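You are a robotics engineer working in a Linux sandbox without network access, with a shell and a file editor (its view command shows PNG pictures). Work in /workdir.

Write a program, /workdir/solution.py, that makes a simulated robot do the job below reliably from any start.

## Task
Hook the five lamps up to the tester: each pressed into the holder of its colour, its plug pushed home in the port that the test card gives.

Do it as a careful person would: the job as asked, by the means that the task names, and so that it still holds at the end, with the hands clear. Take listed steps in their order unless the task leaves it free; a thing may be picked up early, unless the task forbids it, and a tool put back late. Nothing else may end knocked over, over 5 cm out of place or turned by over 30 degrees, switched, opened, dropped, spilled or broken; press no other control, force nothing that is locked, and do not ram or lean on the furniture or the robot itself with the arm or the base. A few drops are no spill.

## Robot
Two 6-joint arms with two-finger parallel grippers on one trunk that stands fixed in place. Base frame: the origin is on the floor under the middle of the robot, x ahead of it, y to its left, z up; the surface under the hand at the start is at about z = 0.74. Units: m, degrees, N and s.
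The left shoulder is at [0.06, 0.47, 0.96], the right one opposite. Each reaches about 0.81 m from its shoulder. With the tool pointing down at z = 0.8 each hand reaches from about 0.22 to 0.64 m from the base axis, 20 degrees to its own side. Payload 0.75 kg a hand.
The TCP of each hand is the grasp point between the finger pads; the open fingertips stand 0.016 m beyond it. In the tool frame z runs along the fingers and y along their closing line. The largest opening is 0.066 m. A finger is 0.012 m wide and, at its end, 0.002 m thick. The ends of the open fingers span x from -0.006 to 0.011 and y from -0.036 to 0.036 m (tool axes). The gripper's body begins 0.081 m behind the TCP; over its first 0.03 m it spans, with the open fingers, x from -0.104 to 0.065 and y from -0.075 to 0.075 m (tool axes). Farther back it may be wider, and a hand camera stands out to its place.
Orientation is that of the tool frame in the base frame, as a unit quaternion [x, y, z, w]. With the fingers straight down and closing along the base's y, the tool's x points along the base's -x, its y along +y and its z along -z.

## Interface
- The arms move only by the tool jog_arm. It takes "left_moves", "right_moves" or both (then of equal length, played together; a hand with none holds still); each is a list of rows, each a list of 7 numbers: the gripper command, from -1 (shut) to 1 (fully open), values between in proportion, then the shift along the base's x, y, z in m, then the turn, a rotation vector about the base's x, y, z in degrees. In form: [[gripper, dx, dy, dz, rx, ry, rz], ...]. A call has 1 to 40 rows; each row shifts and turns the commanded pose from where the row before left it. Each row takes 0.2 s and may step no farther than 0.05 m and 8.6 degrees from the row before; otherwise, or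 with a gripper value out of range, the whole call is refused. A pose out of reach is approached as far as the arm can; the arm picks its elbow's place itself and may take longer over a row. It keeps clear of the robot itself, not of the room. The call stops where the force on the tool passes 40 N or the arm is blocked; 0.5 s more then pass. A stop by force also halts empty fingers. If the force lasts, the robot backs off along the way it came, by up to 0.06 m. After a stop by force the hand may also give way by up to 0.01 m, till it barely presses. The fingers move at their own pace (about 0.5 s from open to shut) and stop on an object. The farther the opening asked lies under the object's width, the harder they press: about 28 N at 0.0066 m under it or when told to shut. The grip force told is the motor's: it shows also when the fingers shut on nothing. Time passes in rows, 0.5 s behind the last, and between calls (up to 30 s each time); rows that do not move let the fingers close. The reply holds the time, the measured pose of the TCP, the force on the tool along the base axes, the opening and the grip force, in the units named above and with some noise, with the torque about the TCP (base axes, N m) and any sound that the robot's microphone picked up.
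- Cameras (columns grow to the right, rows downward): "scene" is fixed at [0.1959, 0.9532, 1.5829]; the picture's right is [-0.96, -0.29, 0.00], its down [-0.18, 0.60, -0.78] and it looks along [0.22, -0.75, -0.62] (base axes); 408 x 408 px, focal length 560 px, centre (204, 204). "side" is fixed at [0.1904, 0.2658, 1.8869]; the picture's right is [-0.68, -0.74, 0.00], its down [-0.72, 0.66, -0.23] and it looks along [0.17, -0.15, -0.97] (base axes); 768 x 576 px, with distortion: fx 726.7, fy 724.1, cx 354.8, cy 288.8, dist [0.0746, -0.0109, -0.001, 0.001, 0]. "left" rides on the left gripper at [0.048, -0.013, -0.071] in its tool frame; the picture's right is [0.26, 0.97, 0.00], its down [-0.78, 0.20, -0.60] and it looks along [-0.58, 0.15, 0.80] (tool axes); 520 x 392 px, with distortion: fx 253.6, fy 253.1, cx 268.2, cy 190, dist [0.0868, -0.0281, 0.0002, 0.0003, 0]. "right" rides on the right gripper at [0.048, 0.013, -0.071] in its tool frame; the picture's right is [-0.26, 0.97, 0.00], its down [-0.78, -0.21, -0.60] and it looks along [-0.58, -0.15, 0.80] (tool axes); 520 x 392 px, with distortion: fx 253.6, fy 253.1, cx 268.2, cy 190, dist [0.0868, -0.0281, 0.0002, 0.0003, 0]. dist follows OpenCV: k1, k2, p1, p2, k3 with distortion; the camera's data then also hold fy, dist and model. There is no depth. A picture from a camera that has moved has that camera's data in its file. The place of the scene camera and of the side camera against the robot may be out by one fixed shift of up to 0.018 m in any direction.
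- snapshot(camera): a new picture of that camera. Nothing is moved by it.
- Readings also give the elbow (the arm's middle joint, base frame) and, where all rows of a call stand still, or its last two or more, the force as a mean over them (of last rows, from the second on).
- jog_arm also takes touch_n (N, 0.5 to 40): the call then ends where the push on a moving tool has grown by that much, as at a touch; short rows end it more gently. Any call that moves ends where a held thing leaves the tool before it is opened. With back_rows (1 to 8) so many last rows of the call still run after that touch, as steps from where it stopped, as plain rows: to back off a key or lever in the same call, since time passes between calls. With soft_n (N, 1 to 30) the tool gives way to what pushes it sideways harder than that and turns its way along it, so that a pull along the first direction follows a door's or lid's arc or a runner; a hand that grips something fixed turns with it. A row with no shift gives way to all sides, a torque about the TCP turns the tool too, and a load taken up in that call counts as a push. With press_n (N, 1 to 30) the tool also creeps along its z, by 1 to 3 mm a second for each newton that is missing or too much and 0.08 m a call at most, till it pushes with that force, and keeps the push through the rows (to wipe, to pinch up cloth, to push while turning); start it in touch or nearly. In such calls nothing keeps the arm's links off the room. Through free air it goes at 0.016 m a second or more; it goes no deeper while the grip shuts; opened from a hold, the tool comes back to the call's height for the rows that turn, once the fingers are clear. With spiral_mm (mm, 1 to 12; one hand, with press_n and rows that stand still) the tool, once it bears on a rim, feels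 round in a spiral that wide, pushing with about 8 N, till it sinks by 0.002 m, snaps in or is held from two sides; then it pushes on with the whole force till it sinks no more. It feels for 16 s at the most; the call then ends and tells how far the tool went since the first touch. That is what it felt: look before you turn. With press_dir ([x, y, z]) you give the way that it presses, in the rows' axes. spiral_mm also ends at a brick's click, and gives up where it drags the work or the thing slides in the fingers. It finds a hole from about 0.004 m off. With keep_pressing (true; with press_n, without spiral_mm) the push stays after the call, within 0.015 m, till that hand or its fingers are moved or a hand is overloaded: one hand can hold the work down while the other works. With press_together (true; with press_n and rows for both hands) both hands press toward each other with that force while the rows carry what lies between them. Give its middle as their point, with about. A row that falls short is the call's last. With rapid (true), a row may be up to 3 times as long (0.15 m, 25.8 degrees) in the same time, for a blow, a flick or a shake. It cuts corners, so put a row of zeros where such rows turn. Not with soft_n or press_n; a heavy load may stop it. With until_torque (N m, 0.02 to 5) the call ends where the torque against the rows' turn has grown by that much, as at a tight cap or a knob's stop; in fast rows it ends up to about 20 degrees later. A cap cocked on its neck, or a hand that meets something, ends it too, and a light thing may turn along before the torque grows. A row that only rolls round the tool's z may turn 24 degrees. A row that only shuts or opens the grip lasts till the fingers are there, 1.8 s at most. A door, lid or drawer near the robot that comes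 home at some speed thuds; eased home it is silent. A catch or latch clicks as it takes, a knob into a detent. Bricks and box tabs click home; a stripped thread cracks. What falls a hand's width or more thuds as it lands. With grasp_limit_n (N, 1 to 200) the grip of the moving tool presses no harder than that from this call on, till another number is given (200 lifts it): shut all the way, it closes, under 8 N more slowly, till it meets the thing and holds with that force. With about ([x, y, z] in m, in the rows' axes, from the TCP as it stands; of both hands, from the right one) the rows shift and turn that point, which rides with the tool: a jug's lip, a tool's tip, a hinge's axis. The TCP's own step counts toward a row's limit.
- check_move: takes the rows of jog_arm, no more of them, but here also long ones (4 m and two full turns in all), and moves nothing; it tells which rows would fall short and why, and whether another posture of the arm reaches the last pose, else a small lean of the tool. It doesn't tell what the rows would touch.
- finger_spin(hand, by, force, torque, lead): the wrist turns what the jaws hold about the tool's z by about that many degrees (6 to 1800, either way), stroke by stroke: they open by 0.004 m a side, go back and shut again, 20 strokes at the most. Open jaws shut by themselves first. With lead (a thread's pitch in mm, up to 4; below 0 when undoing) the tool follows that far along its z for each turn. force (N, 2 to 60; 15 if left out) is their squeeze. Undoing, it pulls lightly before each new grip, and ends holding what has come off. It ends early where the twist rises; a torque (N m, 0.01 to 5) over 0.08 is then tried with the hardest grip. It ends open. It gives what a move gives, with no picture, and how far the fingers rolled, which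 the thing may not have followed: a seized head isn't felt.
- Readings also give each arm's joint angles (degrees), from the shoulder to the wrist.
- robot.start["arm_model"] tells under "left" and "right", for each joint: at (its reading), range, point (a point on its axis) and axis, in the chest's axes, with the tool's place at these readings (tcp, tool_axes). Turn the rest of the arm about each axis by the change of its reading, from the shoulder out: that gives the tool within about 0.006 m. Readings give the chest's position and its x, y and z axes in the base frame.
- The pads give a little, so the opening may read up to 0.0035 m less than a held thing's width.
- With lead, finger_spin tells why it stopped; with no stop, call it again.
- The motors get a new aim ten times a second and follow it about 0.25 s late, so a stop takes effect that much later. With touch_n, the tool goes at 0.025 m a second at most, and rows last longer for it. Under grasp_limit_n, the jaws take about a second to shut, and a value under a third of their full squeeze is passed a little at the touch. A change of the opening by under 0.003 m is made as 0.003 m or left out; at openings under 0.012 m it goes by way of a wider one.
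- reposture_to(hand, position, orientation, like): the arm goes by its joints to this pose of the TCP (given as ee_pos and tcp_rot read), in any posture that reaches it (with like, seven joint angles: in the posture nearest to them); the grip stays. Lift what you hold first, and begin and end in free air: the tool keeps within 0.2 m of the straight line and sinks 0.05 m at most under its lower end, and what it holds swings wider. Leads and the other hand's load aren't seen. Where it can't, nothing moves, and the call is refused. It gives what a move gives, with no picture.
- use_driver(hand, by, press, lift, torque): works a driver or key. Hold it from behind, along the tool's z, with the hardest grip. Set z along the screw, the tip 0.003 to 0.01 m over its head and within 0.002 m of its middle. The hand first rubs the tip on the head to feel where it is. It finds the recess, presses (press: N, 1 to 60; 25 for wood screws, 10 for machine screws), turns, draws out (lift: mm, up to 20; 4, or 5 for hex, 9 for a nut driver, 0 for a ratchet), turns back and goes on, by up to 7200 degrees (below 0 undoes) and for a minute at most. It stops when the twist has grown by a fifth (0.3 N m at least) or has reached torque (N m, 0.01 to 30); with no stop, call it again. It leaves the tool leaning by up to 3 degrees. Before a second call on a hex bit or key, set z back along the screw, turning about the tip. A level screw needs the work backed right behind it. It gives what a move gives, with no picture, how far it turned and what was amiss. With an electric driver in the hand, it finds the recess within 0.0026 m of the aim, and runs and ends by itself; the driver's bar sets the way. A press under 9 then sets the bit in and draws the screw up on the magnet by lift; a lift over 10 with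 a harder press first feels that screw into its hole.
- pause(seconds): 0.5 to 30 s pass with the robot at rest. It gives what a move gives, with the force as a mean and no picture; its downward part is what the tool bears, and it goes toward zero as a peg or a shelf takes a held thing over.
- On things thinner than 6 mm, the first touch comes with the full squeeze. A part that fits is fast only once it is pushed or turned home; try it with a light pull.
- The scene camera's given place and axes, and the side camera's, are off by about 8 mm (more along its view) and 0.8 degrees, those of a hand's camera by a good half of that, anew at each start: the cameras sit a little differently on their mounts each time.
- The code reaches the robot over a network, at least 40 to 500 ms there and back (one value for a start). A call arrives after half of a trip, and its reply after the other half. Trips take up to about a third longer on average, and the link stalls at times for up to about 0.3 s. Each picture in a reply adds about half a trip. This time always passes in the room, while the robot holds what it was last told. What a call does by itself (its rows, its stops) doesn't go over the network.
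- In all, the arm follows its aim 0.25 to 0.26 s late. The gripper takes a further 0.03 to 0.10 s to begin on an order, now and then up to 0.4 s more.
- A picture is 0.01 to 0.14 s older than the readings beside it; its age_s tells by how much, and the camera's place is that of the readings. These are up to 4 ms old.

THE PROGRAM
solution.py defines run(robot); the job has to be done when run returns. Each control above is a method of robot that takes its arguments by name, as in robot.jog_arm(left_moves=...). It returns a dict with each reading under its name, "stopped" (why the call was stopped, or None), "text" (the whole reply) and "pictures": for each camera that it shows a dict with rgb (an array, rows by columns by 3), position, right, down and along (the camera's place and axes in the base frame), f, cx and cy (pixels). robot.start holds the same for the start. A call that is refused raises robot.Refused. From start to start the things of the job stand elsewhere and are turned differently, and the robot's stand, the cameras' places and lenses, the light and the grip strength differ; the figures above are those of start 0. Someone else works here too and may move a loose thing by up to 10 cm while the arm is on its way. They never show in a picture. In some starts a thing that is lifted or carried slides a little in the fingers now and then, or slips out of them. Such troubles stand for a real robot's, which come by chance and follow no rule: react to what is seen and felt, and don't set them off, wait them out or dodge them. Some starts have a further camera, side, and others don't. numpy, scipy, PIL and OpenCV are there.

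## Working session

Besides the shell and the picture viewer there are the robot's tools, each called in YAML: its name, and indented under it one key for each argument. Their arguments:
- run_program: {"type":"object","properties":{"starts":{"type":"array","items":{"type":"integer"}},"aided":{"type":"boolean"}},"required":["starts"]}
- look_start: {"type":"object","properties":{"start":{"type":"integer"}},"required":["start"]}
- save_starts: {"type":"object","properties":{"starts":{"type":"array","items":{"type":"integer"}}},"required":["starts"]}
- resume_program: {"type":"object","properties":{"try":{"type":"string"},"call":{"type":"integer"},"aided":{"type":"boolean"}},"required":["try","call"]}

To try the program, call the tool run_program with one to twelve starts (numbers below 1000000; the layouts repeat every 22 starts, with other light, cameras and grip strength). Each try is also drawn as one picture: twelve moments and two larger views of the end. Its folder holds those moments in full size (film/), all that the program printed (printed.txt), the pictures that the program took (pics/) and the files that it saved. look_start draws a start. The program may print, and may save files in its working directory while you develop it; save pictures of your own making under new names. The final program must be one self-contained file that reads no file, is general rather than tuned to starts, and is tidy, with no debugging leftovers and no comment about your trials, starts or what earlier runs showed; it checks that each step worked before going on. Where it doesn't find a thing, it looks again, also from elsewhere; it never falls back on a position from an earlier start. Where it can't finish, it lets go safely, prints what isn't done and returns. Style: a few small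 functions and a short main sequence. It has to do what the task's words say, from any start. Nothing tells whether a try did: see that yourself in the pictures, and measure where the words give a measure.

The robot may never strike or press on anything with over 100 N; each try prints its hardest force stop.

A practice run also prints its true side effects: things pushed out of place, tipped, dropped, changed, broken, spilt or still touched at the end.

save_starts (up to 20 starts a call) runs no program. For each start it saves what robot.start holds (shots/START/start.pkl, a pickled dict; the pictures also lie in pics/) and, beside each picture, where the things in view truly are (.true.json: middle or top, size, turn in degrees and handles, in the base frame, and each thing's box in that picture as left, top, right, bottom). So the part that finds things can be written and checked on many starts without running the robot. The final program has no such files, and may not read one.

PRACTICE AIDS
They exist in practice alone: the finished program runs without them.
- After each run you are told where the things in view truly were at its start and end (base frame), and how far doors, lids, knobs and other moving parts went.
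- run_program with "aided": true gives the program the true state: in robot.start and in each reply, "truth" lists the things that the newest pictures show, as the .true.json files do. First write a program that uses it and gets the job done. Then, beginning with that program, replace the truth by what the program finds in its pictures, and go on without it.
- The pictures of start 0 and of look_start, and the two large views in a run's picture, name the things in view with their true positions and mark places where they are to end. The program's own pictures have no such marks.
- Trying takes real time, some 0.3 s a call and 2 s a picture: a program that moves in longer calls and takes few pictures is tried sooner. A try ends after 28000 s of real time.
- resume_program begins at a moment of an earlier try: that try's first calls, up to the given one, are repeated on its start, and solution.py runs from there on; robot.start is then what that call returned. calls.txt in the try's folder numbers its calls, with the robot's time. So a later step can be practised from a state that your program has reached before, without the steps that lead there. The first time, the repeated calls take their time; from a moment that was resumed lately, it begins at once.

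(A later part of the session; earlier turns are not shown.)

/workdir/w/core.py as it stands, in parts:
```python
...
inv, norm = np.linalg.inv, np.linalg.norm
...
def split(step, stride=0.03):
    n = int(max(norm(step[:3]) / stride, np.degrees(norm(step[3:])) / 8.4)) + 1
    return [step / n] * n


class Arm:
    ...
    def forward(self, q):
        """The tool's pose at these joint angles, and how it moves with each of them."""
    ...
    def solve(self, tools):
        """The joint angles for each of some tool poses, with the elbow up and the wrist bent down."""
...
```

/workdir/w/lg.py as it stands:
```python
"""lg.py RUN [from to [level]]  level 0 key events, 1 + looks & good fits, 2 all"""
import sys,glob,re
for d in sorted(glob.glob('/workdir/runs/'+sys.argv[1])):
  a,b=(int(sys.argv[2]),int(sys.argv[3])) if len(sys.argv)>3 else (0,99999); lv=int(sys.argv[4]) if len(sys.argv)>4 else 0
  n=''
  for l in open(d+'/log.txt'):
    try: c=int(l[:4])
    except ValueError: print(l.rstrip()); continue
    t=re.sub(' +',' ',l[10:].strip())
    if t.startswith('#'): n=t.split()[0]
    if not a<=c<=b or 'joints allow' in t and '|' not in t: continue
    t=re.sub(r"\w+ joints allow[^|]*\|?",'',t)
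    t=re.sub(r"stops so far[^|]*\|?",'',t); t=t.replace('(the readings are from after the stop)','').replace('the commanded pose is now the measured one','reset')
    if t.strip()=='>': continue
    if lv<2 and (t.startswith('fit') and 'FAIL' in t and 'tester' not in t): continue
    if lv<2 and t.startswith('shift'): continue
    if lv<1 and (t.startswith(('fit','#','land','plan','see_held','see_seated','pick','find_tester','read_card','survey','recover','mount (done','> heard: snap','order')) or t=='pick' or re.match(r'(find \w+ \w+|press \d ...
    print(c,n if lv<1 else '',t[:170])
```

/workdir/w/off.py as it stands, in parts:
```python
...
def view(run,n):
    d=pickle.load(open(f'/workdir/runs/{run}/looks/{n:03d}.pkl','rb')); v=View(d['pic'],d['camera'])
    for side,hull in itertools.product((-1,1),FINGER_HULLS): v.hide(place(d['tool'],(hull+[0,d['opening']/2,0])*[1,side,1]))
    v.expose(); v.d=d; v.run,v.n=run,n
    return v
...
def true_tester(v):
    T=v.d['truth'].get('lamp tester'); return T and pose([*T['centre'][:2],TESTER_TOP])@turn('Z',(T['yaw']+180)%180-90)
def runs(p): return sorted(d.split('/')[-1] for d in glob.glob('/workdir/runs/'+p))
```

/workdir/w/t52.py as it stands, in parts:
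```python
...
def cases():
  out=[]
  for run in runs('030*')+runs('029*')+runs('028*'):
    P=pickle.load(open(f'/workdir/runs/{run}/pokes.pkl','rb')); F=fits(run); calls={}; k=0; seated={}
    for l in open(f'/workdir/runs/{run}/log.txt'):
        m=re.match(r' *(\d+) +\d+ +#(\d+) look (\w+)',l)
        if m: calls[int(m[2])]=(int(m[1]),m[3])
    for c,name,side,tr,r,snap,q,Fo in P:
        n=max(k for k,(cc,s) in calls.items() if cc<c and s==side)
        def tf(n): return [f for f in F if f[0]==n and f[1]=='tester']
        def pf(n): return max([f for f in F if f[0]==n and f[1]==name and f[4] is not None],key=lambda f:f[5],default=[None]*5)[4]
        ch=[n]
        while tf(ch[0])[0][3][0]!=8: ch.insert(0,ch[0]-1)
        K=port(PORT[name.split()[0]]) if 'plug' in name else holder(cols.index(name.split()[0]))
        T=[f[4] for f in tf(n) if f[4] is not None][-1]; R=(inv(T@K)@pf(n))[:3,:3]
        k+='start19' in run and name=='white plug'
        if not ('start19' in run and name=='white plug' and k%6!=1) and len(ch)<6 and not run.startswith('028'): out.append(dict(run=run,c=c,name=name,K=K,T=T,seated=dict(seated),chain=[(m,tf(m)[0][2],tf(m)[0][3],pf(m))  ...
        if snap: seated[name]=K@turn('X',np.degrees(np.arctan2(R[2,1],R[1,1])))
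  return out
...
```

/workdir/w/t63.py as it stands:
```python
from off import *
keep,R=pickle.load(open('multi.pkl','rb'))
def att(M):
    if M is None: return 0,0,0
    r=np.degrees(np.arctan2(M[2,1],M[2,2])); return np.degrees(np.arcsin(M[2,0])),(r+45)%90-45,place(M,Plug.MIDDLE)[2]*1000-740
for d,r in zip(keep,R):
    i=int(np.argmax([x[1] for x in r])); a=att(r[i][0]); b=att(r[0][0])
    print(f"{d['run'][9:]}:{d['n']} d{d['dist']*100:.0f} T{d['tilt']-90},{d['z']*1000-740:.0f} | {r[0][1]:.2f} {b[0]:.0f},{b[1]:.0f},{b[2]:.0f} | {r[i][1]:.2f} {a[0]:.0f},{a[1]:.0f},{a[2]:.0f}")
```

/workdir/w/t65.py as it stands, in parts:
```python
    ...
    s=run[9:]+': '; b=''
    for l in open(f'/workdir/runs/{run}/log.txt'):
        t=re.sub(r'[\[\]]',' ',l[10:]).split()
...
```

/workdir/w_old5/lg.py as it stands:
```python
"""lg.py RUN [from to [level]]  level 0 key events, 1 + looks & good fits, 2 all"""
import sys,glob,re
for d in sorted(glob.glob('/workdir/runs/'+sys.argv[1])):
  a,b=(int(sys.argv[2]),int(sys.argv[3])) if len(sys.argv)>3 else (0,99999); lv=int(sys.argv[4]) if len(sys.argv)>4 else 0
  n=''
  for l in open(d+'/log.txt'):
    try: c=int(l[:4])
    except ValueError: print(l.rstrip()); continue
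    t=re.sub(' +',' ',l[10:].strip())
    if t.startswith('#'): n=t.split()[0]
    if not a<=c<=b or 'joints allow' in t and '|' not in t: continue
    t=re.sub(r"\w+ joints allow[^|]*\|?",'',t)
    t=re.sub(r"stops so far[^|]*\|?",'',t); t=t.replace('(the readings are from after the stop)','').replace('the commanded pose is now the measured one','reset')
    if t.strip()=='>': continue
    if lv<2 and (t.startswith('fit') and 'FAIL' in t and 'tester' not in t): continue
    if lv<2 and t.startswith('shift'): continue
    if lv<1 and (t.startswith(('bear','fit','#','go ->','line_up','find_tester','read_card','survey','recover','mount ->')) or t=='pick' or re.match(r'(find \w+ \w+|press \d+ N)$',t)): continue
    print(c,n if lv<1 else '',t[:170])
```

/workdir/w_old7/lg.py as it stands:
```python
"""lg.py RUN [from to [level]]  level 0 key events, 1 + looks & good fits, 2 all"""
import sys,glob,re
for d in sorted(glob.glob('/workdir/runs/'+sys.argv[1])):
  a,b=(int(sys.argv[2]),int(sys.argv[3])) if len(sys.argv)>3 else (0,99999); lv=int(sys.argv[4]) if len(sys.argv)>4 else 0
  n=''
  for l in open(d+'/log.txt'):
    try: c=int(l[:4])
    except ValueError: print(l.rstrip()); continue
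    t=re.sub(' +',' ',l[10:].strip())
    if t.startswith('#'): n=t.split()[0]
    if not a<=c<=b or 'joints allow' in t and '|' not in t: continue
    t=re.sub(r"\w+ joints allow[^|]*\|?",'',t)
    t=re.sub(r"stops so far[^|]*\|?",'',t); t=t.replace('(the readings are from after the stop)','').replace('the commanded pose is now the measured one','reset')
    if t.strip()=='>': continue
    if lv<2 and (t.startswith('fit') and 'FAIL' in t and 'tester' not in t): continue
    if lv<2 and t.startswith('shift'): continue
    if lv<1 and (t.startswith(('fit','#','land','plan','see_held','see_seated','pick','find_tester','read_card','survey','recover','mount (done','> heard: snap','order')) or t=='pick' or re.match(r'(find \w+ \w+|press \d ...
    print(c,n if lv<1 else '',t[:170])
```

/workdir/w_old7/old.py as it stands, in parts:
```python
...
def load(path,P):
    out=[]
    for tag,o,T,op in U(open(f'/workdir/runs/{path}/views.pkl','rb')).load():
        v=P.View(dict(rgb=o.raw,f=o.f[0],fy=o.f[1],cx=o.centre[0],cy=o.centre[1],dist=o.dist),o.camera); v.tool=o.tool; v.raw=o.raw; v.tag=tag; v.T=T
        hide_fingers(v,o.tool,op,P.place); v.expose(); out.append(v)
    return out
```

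View /workdir/w/m2.png

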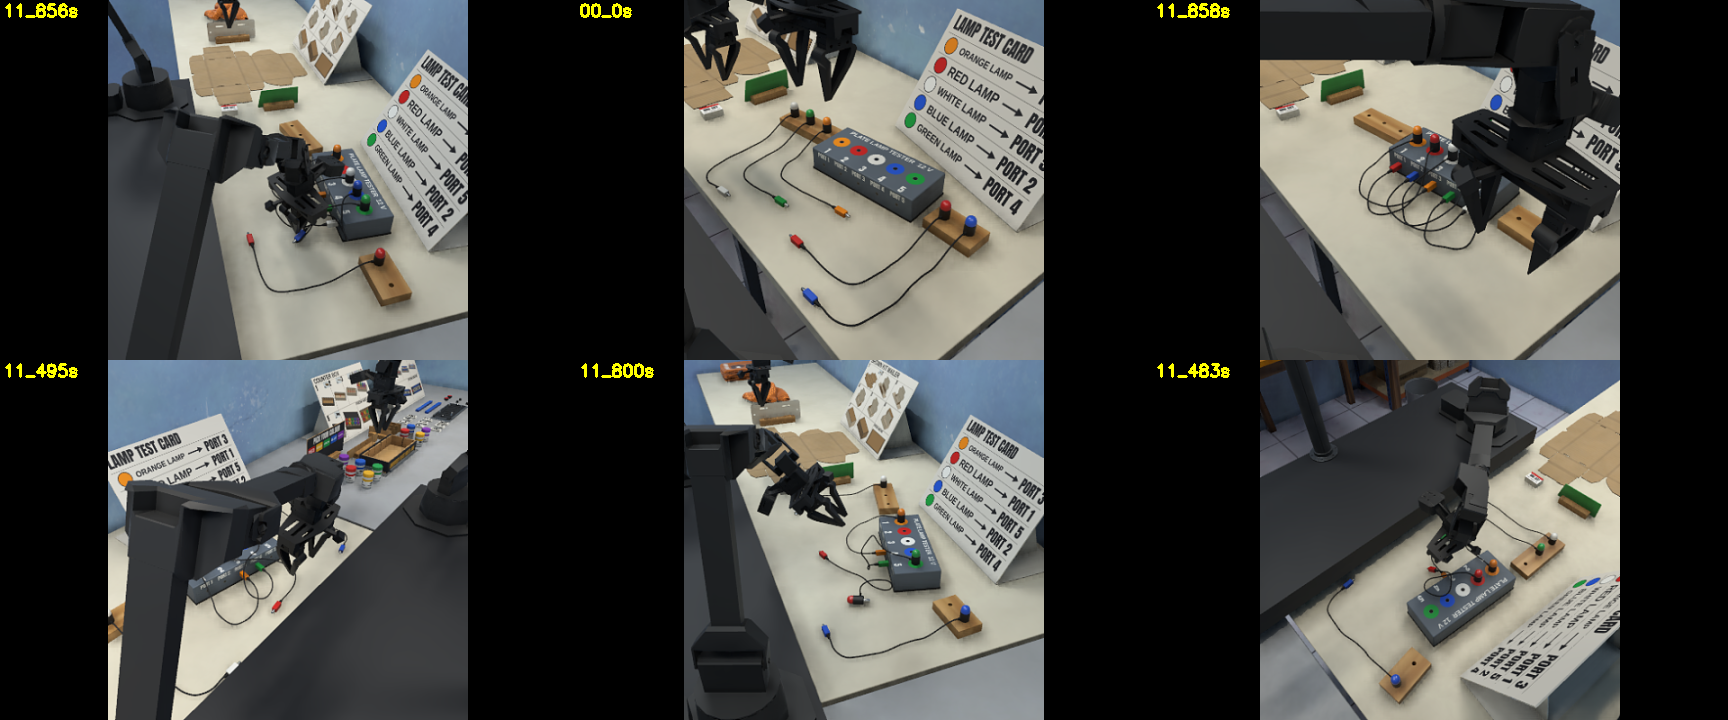

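```bash
cd /workdir/w; python3 lg.py 034_start9 254 325 1 | grep -v '^[0-9]* *land' | cut -c1-150 | head -64
```

```text
254  mount =========== red lamp
254  plan -> right cost 1.18 angle 115 rolls 0,-30 goal (0,48,2 h0 e-90)
257  #50 look right [ 498. -280. 867.] [ 29. 20. 105. -24. 36. 46.]
257  fit tester 0.17 (521,-79,806 h-18 e4) FAIL
257  fit red lamp 0.92 (539,-278,763 h-100 e-88) d[-0.9 0.5 -5.5 -0.0 0.4 -0.3]
257  fit red lamp 0.52 (532,-278,766 h179 e-11) d[0.8 -0.1 15.2 0.2 11.1 -1.3]
257  fit blue lamp 0.90 (540,-332,766 h-74 e-88) d[-4.2 1.5 -2.0 -0.0 0.0 -0.3]
257  approach -> right cost 1.13 angle 120 rolls 10,-20 goal (0,48,2 h0 e-90)
260  #51 look right [ 519. -271. 818.] [ 31. 30. 102. -39. 33. 71.]
260  fit red lamp 0.93 (537,-276,765 h-87 e-88) d[-2.4 1.6 -1.5 -0.0 -0.4 0.0]
262  pick -> opening 0.0196 off [1.1 0.0 -0.2 -0.0 -0.0 0.0]
266  laid (349,3,740 h0 e0)
268  #52 look right [451. -30. 898.] [ 58. 38. 70. -35. 56. 71.]
268  fit red lamp 0.84 (457,-30,872 h-1 e-80) d[0.2 0.2 0.9 0.0 -5.4 -0.1]
268  see_held -> [0.2 0.2 0.9 0.0 -5.4 -0.1]
268  fit tester 0.82 (536,-59,798 h-13 e1) d[6.8 23.1 -9.1 -3.4 2.6 5.3]
269  > right hand out of reach, approached as far as the arm can: row 4 (row 4: the arm is stretched; short by 0.006 m and 1.0 degrees)
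270  #53 look right [540. -12. 891.] [ 49. 65. 17. -19. 78. 43.]
270  fit red lamp 0.85 (542,-12,865 h-12 e-88) d[0.1 0.0 0.1 0.0 0.1 0.1]
270  see_held -> [0.4 0.2 1.0 0.0 -5.3 0.0]
270  fit tester 0.93 (536,-61,797 h-13 e1) d[0.9 -2.6 -1.3 0.1 0.7 -0.2]
270  PRINT the red lamp sits askew in the fingers; trying again
270  recover
271  > right hand out of reach, approached as far as the arm can: row 2 (row 2: the arm is stretched; short by 0.003 m and 0.0 degrees)
271  set_down
272  > right hand out of reach, approached as far as the arm can: row 1 (row 1: joint 2 at its end (1 is at the shoulder); short by 0.007 m and 0.0 de
274  #54 look right [327. -71. 893.] [ 60. 26. 86. -11. 64. 64.]
274  fit tester 0.77 (535,-54,798 h-13 e1) d[-2.7 6.7 1.3 0.1 -0.6 0.1]
276  set_down -> (353,-137,754 h-21 e-87)
278  find red lamp
280  #55 look right [ 278. -133. 931.] [ 61. 10. 104. -10. 62. 66.]
280  fit tester 0.92 (534,-53,798 h-12 e1) d[-1.6 1.1 -0.0 0.5 -0.1 0.5]
280  fit red lamp 0.57 (360,-149,757 h99 e-84) d[4.8 4.8 -6.6 -0.0 4.0 7.1]
280  fit red lamp 0.79 (360,-148,752 h156 e3) d[1.5 0.6 1.7 -0.0 -3.4 0.1]
280  find -> (360,-148,752 h156 e3) true [0.364, -0.151, 0.751] tilt 90
280  plan -> right cost 2.89 angle 180 rolls -180,-180 goal (-140,-80,-44 h0 e0)
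282  #56 look right [ 385. -158. 861.] [42. 26. 92. 4. 63. 65.]
282  fit tester 0.80 (531,-56,795 h-12 e1) d[-2.3 -3.6 -2.2 -0.3 0.3 -0.2]
282  fit red lamp 0.72 (355,-151,748 h157 e-5) d[-2.1 -0.3 -2.5 -0.0 5.2 1.3]
282  approach -> right cost 0.66 angle 165 rolls -180,-180 goal (-140,-80,-44 h0 e0)
284  #57 look right [ 382. -164. 792.] [40. 35. 93. 10. 57. 57.]
284  fit red lamp 0.67 (354,-150,749 h157 e-5) d[1.4 -0.7 0.9 0.0 0.2 -0.1]
286  pick -> opening 0.0196 off [0.2 0.0 0.4 -0.0 0.0 0.0]
287  set_down
289  #58 look right [318. -99. 903.] [ 59. 19. 95. -10. 59. 62.]
289  fit tester 0.84 (534,-54,798 h-13 e1) d[2.8 2.5 2.5 0.1 0.0 -0.1]
292  set_down -> (363,-181,754 h-13 e1)
294  plan -> right cost 1.16 angle 140 rolls -180,-30 goal (0,48,2 h0 e-90)
296  #59 look right [ 283. -161. 839.] [ 74. 20. 121. -56. 52. -52.]
296  fit tester 0.76 (531,-54,795 h-12 e1) d[-3.1 -0.0 -3.0 -0.4 -0.0 0.4]
296  fit red lamp 0.93 (370,-182,750 h-24 e4) d[4.3 -0.4 -0.7 0.0 -3.6 -0.1]
296  approach -> right cost 1.28 angle 140 rolls -180,-30 goal (0,48,2 h0 e-90)
297  > right hand out of reach, approached as far as the arm can: row 1 (row 1: the arm would meet the robot's body; short by 0.017 m and 4.0 degrees)
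298  > right hand out of reach, approached as far as the arm can: row 1 (row 1: the arm would meet the robot's body; short by 0.023 m and 6.0 degrees)
300  #60 look right [ 284. -158. 931.] [ 74. 9. 115. -48. 64. -67.]
300  fit red lamp 0.91 (372,-184,748 h-23 e5) d[2.5 -1.6 -1.6 0.0 -1.1 0.9]
301  > right hand out of reach, approached as far as the arm can: row 4 (row 4: the arm would meet the robot's body; short by 0.01 m and 1.0 degrees)
302  > right hand out of reach, approached as far as the arm can: row 1 (row 1: the arm would meet the robot's body; short by 0.021 m and 1.0 degrees)
303  !! SETBACK the fingers did not get round the red lamp
303  PRINT the fingers did not get round the red lamp; trying again
303  recover
303  find red lamp
305  #61 look right [ 302. -185. 927.] [ 54. 6. 110. -9. 61. 58.]
305  fit tester 0.93 (531,-54,795 h-12 e1) d[0.7 -0.2 0.4 0.6 -0.1 -0.1]
```

```bash
cd /workdir/w; cat t61.py t62.py; cat ed.py; python3 t63.py | awk '{printf "%-58s", $0} NR%2==0{print ""}' | head -40
```

```text
from off import *
D=[]
for run in runs('034*'):
    best={}
    for n,nm,guess,sigma,M,share in fits(run):
        if nm.endswith('plug') and sigma[1]==4:
            d=pickle.load(open(f'/workdir/runs/{run}/looks/{n:03d}.pkl','rb')); c=nm.split()[0]; T=d['truth'].get(c+' lamp plug'); eye=d['camera'][:3,3]
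            if T is None: continue
            miss=norm(np.cross(unit(place(guess,Plug.MIDDLE)-eye),np.array(T['centre'])-eye))
            if miss<0.035 and share>best.get((n,nm),{'share':-1})['share']:
                best[n,nm]=dict(run=run,n=n,name=nm,guess=guess,sigma=sigma,M=M,share=share,tilt=T['tilt'],z=T['centre'][2],dist=norm(guess[:3,3]-eye),true=T['centre'])
    D+=best.values()
pickle.dump(D,open('loose.pkl','wb'))
flat=[d for d in D if abs(d['tilt']-90)<3 and d['z']<.7475]
print(len(D),len(flat))
for lo,hi in((0,.14),(.14,.21),(.21,1)): print(lo,np.percentile([d['share'] for d in flat if lo<d['dist']<hi],[2,10,50,90]))
print(' '.join(f"{d['run'][9:]}:{d['n']}/{d['tilt']}/{d['z']*1000-740:.0f}/{d['dist']*100:.0f}/{d['share']:.2f}" for d in D if not any(d is f for f in flat)))
from off import *
from multiprocessing import Pool
D=pickle.load(open('loose.pkl','rb'))
flat=[d for d in D if abs(d['tilt']-90)<3 and d['z']<.7475]
odd=[d for d in D if not any(d is f for f in flat) and d['z']<.76]
keep=[d for d in odd if not(d['run'].endswith('t0') and d['n']>43 or d['run'].endswith('t5') and d['n']>33 or d['run'].endswith('t8') and d['n']>87 or d['run'].endswith('t7') and d['n']>69)]+flat[::4]
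H=list(itertools.product((0,-20,-40,15),(0,30,60)))
def one(d):
    v=view(d['run'],d['n']); t=thing(d['name']); g=d['guess']; mid=place(g,t.MIDDLE); out=[]
    for pitch,roll in H:
        G=pose(mid)@turn('ZYX',heading(g[:3,0]),-pitch,roll)@pose(-t.MIDDLE)
        M,sh=fit(v,t.model,G,[4,4,5,8,6,8],0.1); out.append((M,sh))
    return out
if __name__=='__main__':
    t0=time.time()
    with Pool(2) as p: R=p.map(one,keep)
    pickle.dump((keep,R),open('multi.pkl','wb')); print(time.time()-t0,len(keep))
def edit(p,pairs):
    p='/workdir/w/'+p; s=open(p).read()
    for a,b in pairs:
        if isinstance(a,tuple):
            i=s.index(a[0]); j=s.index(a[1],i); s=s[:i]+b+s[j:]
        else:
            assert s.count(a)==1,(s.count(a),a); s=s.replace(a,b)
    open(p,'w').write(s)
0:36 d19 T-1,9 | 0.67 -11,-0,13 | 0.80 -5,-32,10          0:37 d15 T-1,9 | 0.71 -9,-15,15 | 0.77 -5,-38,8           
0:38 d29 T-1,9 | 0.84 -4,12,9 | 0.85 -4,-34,7             0:39 d20 T-1,9 | 0.76 -4,-15,9 | 0.83 -2,-40,4            
0:40 d15 T-1,9 | 0.68 -7,16,15 | 0.76 -5,-43,8            0:41 d29 T-1,9 | 0.83 -4,11,10 | 0.86 -4,-33,8            
0:42 d20 T-1,9 | 0.75 -5,-12,10 | 0.83 -4,-40,3           0:43 d15 T-1,9 | 0.72 -7,16,16 | 0.80 -7,-42,9            
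11:103 d20 T-8,8 | 0.87 -7,8,8 | 0.87 -7,8,8              11:104 d15 T-8,8 | 0.84 -8,7,9 | 0.85 -8,8,8              
13:33 d29 T-13,9 | 0.95 -2,7,5 | 0.96 -14,-38,7           13:34 d22 T-13,9 | 0.69 -13,-0,4 | 0.71 -14,-0,4          
13:35 d15 T-13,9 | 0.88 -11,2,8 | 0.88 -11,2,8            16:34 d28 T-32,13 | 0.91 -9,7,6 | 0.93 -37,10,6           
16:35 d20 T-32,13 | 0.58 -19,-5,3 | 0.76 -33,1,5          16:36 d19 T-32,13 | 0.53 -1,7,3 | 0.79 -33,6,6            
16:37 d20 T-32,13 | 0.55 -17,-7,3 | 0.80 -32,5,7          16:38 d13 T-32,13 | 0.79 -32,4,12 | 0.81 -32,5,12         
16:39 d28 T-32,13 | 0.92 -10,6,6 | 0.94 -22,6,5           16:40 d20 T-32,13 | 0.54 -17,-5,3 | 0.73 -32,1,6          
16:41 d27 T-32,13 | 0.91 -9,8,7 | 0.93 -34,10,7           16:42 d20 T-32,13 | 0.39 0,-8,4 | 0.77 -33,6,10           
16:43 d27 T-32,13 | 0.91 -8,6,7 | 0.94 -36,8,6            16:44 d19 T-32,13 | 0.67 -16,5,3 | 0.79 -33,4,5           
16:45 d15 T-32,13 | 0.87 -32,2,7 | 0.87 -32,2,7           17:50 d30 T6,9 | 0.93 5,-22,1 | 0.94 6,-34,-1             
17:51 d18 T6,9 | 0.77 -1,-7,10 | 0.79 -0,-9,10            17:52 d13 T6,9 | 0.84 4,-5,10 | 0.85 5,-6,10              
4:49 d29 T5,9 | 0.86 8,27,3 | 0.91 7,-31,6                4:50 d18 T5,9 | 0.81 3,-5,8 | 0.86 4,1,5                  
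4:51 d13 T5,9 | 0.84 4,-0,7 | 0.86 4,1,7                  4:92 d30 T-11,8 | 0.94 -2,-3,7 | 0.96 -11,32,8            
4:93 d19 T-11,8 | 0.82 -12,-3,8 | 0.87 -14,-4,10          4:94 d13 T-11,8 | 0.84 -11,-5,9 | 0.86 -11,-4,9           
5:30 d30 T-33,14 | 0.89 -11,5,9 | 0.92 -40,8,11           5:31 d20 T-33,14 | 0.34 3,4,2 | 0.65 -34,28,-4            
5:32 d27 T-33,14 | 0.91 -8,2,8 | 0.95 -37,2,9             5:33 d21 T-33,14 | 0.39 -6,7,4 | 0.61 -32,-3,6            
6:70 d28 T-5,7 | 0.86 5,-3,1 | 0.91 -33,-4,-4             6:71 d20 T-5,7 | 0.75 -10,-2,7 | 0.75 -11,-2,7            
6:72 d15 T-5,7 | 0.70 -10,-3,9 | 0.72 -5,2,5              6:87 d23 T0,8 | 0.72 1,22,6 | 0.82 -0,32,5                
6:88 d19 T0,8 | 0.86 0,19,7 | 0.87 0,21,7                 6:89 d14 T0,8 | 0.86 0,20,8 | 0.89 1,23,8                 
7:59 d30 T8,12 | 0.76 4,12,5 | 0.84 11,39,3               7:60 d20 T8,12 | 0.84 3,-25,10 | 0.88 4,31,10             
7:61 d19 T8,12 | 0.83 3,20,12 | 0.85 -6,25,9              7:62 d18 T8,12 | 0.66 3,19,9 | 0.77 9,31,8                
7:63 d12 T8,12 | 0.59 5,8,6 | 0.71 8,35,8                 7:64 d28 T-25,16 | 0.92 -13,-19,9 | 0.93 -4,-19,11        
7:65 d20 T-25,16 | 0.90 -3,11,16 | 0.94 -23,-26,15        7:66 d13 T-25,16 | 0.87 -18,-17,18 | 0.91 -25,-18,17      
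7:67 d29 T-25,16 | 0.91 -12,-17,8 | 0.94 -31,-12,9        7:68 d21 T-25,16 | 0.88 -1,9,15 | 0.93 -21,-24,15         
7:69 d13 T-25,16 | 0.88 -14,-18,17 | 0.91 -14,-37,17      8:78 d30 T-20,15 | 0.90 -1,8,7 | 0.90 -1,8,7              
8:79 d21 T-20,15 | 0.52 1,-1,-5 | 0.69 -45,29,2           8:80 d20 T-20,15 | 0.51 -3,-5,5 | 0.85 -16,7,8            
8:81 d21 T-20,15 | 0.65 8,0,-4 | 0.65 8,0,-4              8:82 d18 T-20,15 | 0.85 -20,8,12 | 0.87 -21,-8,13         
8:83 d20 T-20,15 | 0.26 1,2,6 | 0.61 -44,29,-1            8:84 d15 T-20,15 | 0.48 9,-14,15 | 0.60 -38,-25,16        
8:85 d30 T-20,15 | 0.86 -5,16,11 | 0.94 -30,21,15         8:86 d21 T-20,15 | 0.41 -8,2,7 | 0.65 -52,-43,2           
8:87 d27 T-20,15 | 0.85 -10,11,9 | 0.91 -21,13,11         0:8 d35 T0,6 | 0.92 5,-7,-5 | 0.93 5,-44,-2               
0:9 d35 T0,6 | 0.87 3,11,1 | 0.93 -11,-37,-0              0:20 d14 T0,6 | 0.89 2,4,10 | 0.90 2,4,10                 
0:34 d13 T0,7 | 0.84 -10,-3,4 | 0.90 -11,-14,4            11:7 d35 T0,6 | 0.72 1,9,4 | 0.82 6,19,7                  
11:22 d15 T0,6 | 0.64 -2,-3,5 | 0.64 -2,-3,5              11:48 d30 T0,6 | 0.88 -0,-10,2 | 0.89 -12,-9,3            
11:64 d36 T0,6 | 0.40 -4,1,8 | 0.64 10,31,10              11:69 d26 T0,6 | 0.73 1,-1,1 | 0.78 -3,-0,5               
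11:74 d20 T0,6 | 0.76 19,14,-4 | 0.77 19,5,-3             11:78 d27 T0,6 | 0.76 -1,8,4 | 0.84 13,-10,-4             
11:83 d20 T0,6 | 0.86 -1,-8,9 | 0.87 -1,-10,9             11:100 d19 T0,6 | 0.91 -5,-7,6 | 0.95 7,-15,6             
13:9 d32 T0,6 | 0.84 5,-14,2 | 0.92 -22,-25,3             13:21 d22 T0,6 | 0.86 1,6,7 | 0.86 1,6,7                  
```

```bash
cd /workdir/w; cp -r /workdir/w /workdir/w_old8 2>/dev/null; cat > t67.py <<'E'
from off import *
job=pickle.load(open('/workdir/runs/034_start6/state_46.pkl','rb')); A={a.side:a for a in job.arms}
R=[]
for run in runs('034*'):
    L=open(f'/workdir/runs/{run}/log.txt').read().split('\n')
    for c,n,nm,side,t0,t1,r,q in pickle.load(open(f'/workdir/runs/{run}/pokes.pkl','rb')):
        if r and nm.endswith('plug'):
            l=[l for l in L if l[:4].strip().isdigit() and int(l[:4])>=c and ' push ' in l][0]
            F=[int(x) for x in l[l.rindex('[')+1:-1].split()]
            T=true_tester(view(run,n)); along=T[:3,0]
            a=A[side]; J=a.forward(np.radians(q))[1]; dq=np.linalg.solve(J,np.r_[along,0,0,0])
            tau=np.r_[np.sign(dq[:3])*a.PLAY/2/a.GIVE[:3],0,0,0]; f=np.linalg.solve(J.T,tau)[:3]
            k=norm(np.linalg.solve(J.T,dq/a.GIVE)[:3])/1000
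            R.append((k,f"{run[9:]}{nm[0]}{side[0].upper()} q{q[1]:.0f},{q[2]:.0f} k{k:.1f} fr{norm(f):.0f} {l.split()[3][0]}{l.split()[4][:-3]} {F[:4]}"))
R.sort()
for i in range(0,len(R),2): print(' | '.join(f'{r[1]:52s}' for r in R[i:i+2]))
E
python3 t67.py
```

```text
Traceback (most recent call last):
  File "/workdir/w/t67.py", line 10, in <module>
    T=true_tester(view(run,n)); along=T[:3,0]
                                      ~^^^^^^
TypeError: 'NoneType' object is not subscriptable
```

```bash
cd /workdir/w; sed -i 's/T=true_tester(view(run,n)); along/T=[M for m,x,g,s,M,sh in fits(run) if x=="tester" and M is not None and m<=n][-1]; along/' t67.py; python3 t67.py
```

```text
16gR q42,90 k2.2 fr18 F24 [12, 15, 17, 15]           | 16oL q43,83 k2.3 fr19 S12 [21, 18, 14]              
17rL q34,98 k2.4 fr17 S12 [15, 20, 19]               | 8gR q31,107 k2.5 fr16 S17 [15, 20, 21, 24]          
9gR q45,80 k2.6 fr20 S12 [15, 17, 14]                | 8oR q36,97 k2.6 fr17 S14 [21, 25, 21, 27]           
6gR q45,76 k2.8 fr21 S14 [12, 20, 17, 23]            | 17bL q40,85 k2.8 fr19 S14 [17, 19, 19, 24]          
11gR q32,106 k2.8 fr16 F19 [18, 22, 23, 26]          | 17oL q43,82 k3.0 fr19 S12 [21, 24, 15]              
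8bR q43,84 k3.1 fr19 S12 [20, 16, 17]                | 16gR q40,94 k3.2 fr18 S12 [15, 19, 20]              
4wR q25,119 k3.2 fr16 F17 [19, 21, 20, 19]           | 11wR q29,108 k3.2 fr16 F17 [15, 22, 19, 22]         
4rR q38,96 k3.3 fr17 S12 [18, 24, 21]                | 4gR q29,110 k3.3 fr16 S12 [17, 19, 21]              
11oR q34,99 k3.3 fr17 S14 [18, 23, 24, 21]           | 11bR q40,92 k3.4 fr18 S12 [20, 24, 21]              
8rR q44,80 k3.4 fr20 S14 [25, 27, 20, 19]            | 16rR q55,66 k3.6 fr24 S12 [26, 20, 20]              
16wL q55,62 k3.6 fr25 S17 [15, 30, 20, 15]           | 17gL q50,68 k3.7 fr23 S14 [21, 13, 17, 19]          
6bR q50,68 k3.7 fr23 F19 [26, 15, 12, 22]            | 11rR q44,81 k3.7 fr19 S14 [17, 21, 18, 20]          
7gR q45,79 k3.8 fr20 S14 [13, 23, 16, 20]            | 2wR q30,111 k3.9 fr16 S12 [19, 19, 18]              
2oR q36,99 k3.9 fr17 S12 [23, 29, 25]                | 2gR q33,102 k4.0 fr17 S12 [20, 25, 25]              
2rR q40,90 k4.2 fr18 S14 [24, 19, 21, 19]            | 2bR q40,90 k4.3 fr18 S12 [19, 21, 20]               
5oL q48,73 k4.3 fr21 S12 [11, 17, 24]                | 16bR q48,72 k4.6 fr22 S14 [23, 14, 19, 17]          
7oL q46,74 k4.7 fr21 S14 [26, 28, 21, 29]            | 4bR q33,101 k4.8 fr17 S17 [20, 20, 25, 25]          
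4oR q33,101 k4.8 fr17 S12 [22, 22, 23]               | 17wR q43,82 k5.0 fr19 S9 [11, 20]                   
13oL q46,76 k5.1 fr21 S12 [21, 19, 23]               | 6rR q57,57 k5.2 fr27 F25 [3, 15, 19, 15]            
0oL q48,70 k5.6 fr22 S9 [14, 19]                     | 13gL q52,67 k5.9 fr23 S14 [12, 28, 16, 21]          
7wL q57,55 k7.6 fr29 F14 [23, 16, 16, 12]            | 6oL q51,69 k8.0 fr23 S14 [17, 24, 21]               
6bL q49,74 k8.4 fr21 F9 [28, 30, 36, 36]             | 9oL q54,61 k10.1 fr26 F9 [29, 34, 34, 34]           
6rR q61,46 k11.1 fr35 F17 [8, 12, 18, 31]            | 6wL q60,52 k17.0 fr30 F7 [36, 35, 36, 35]           
```

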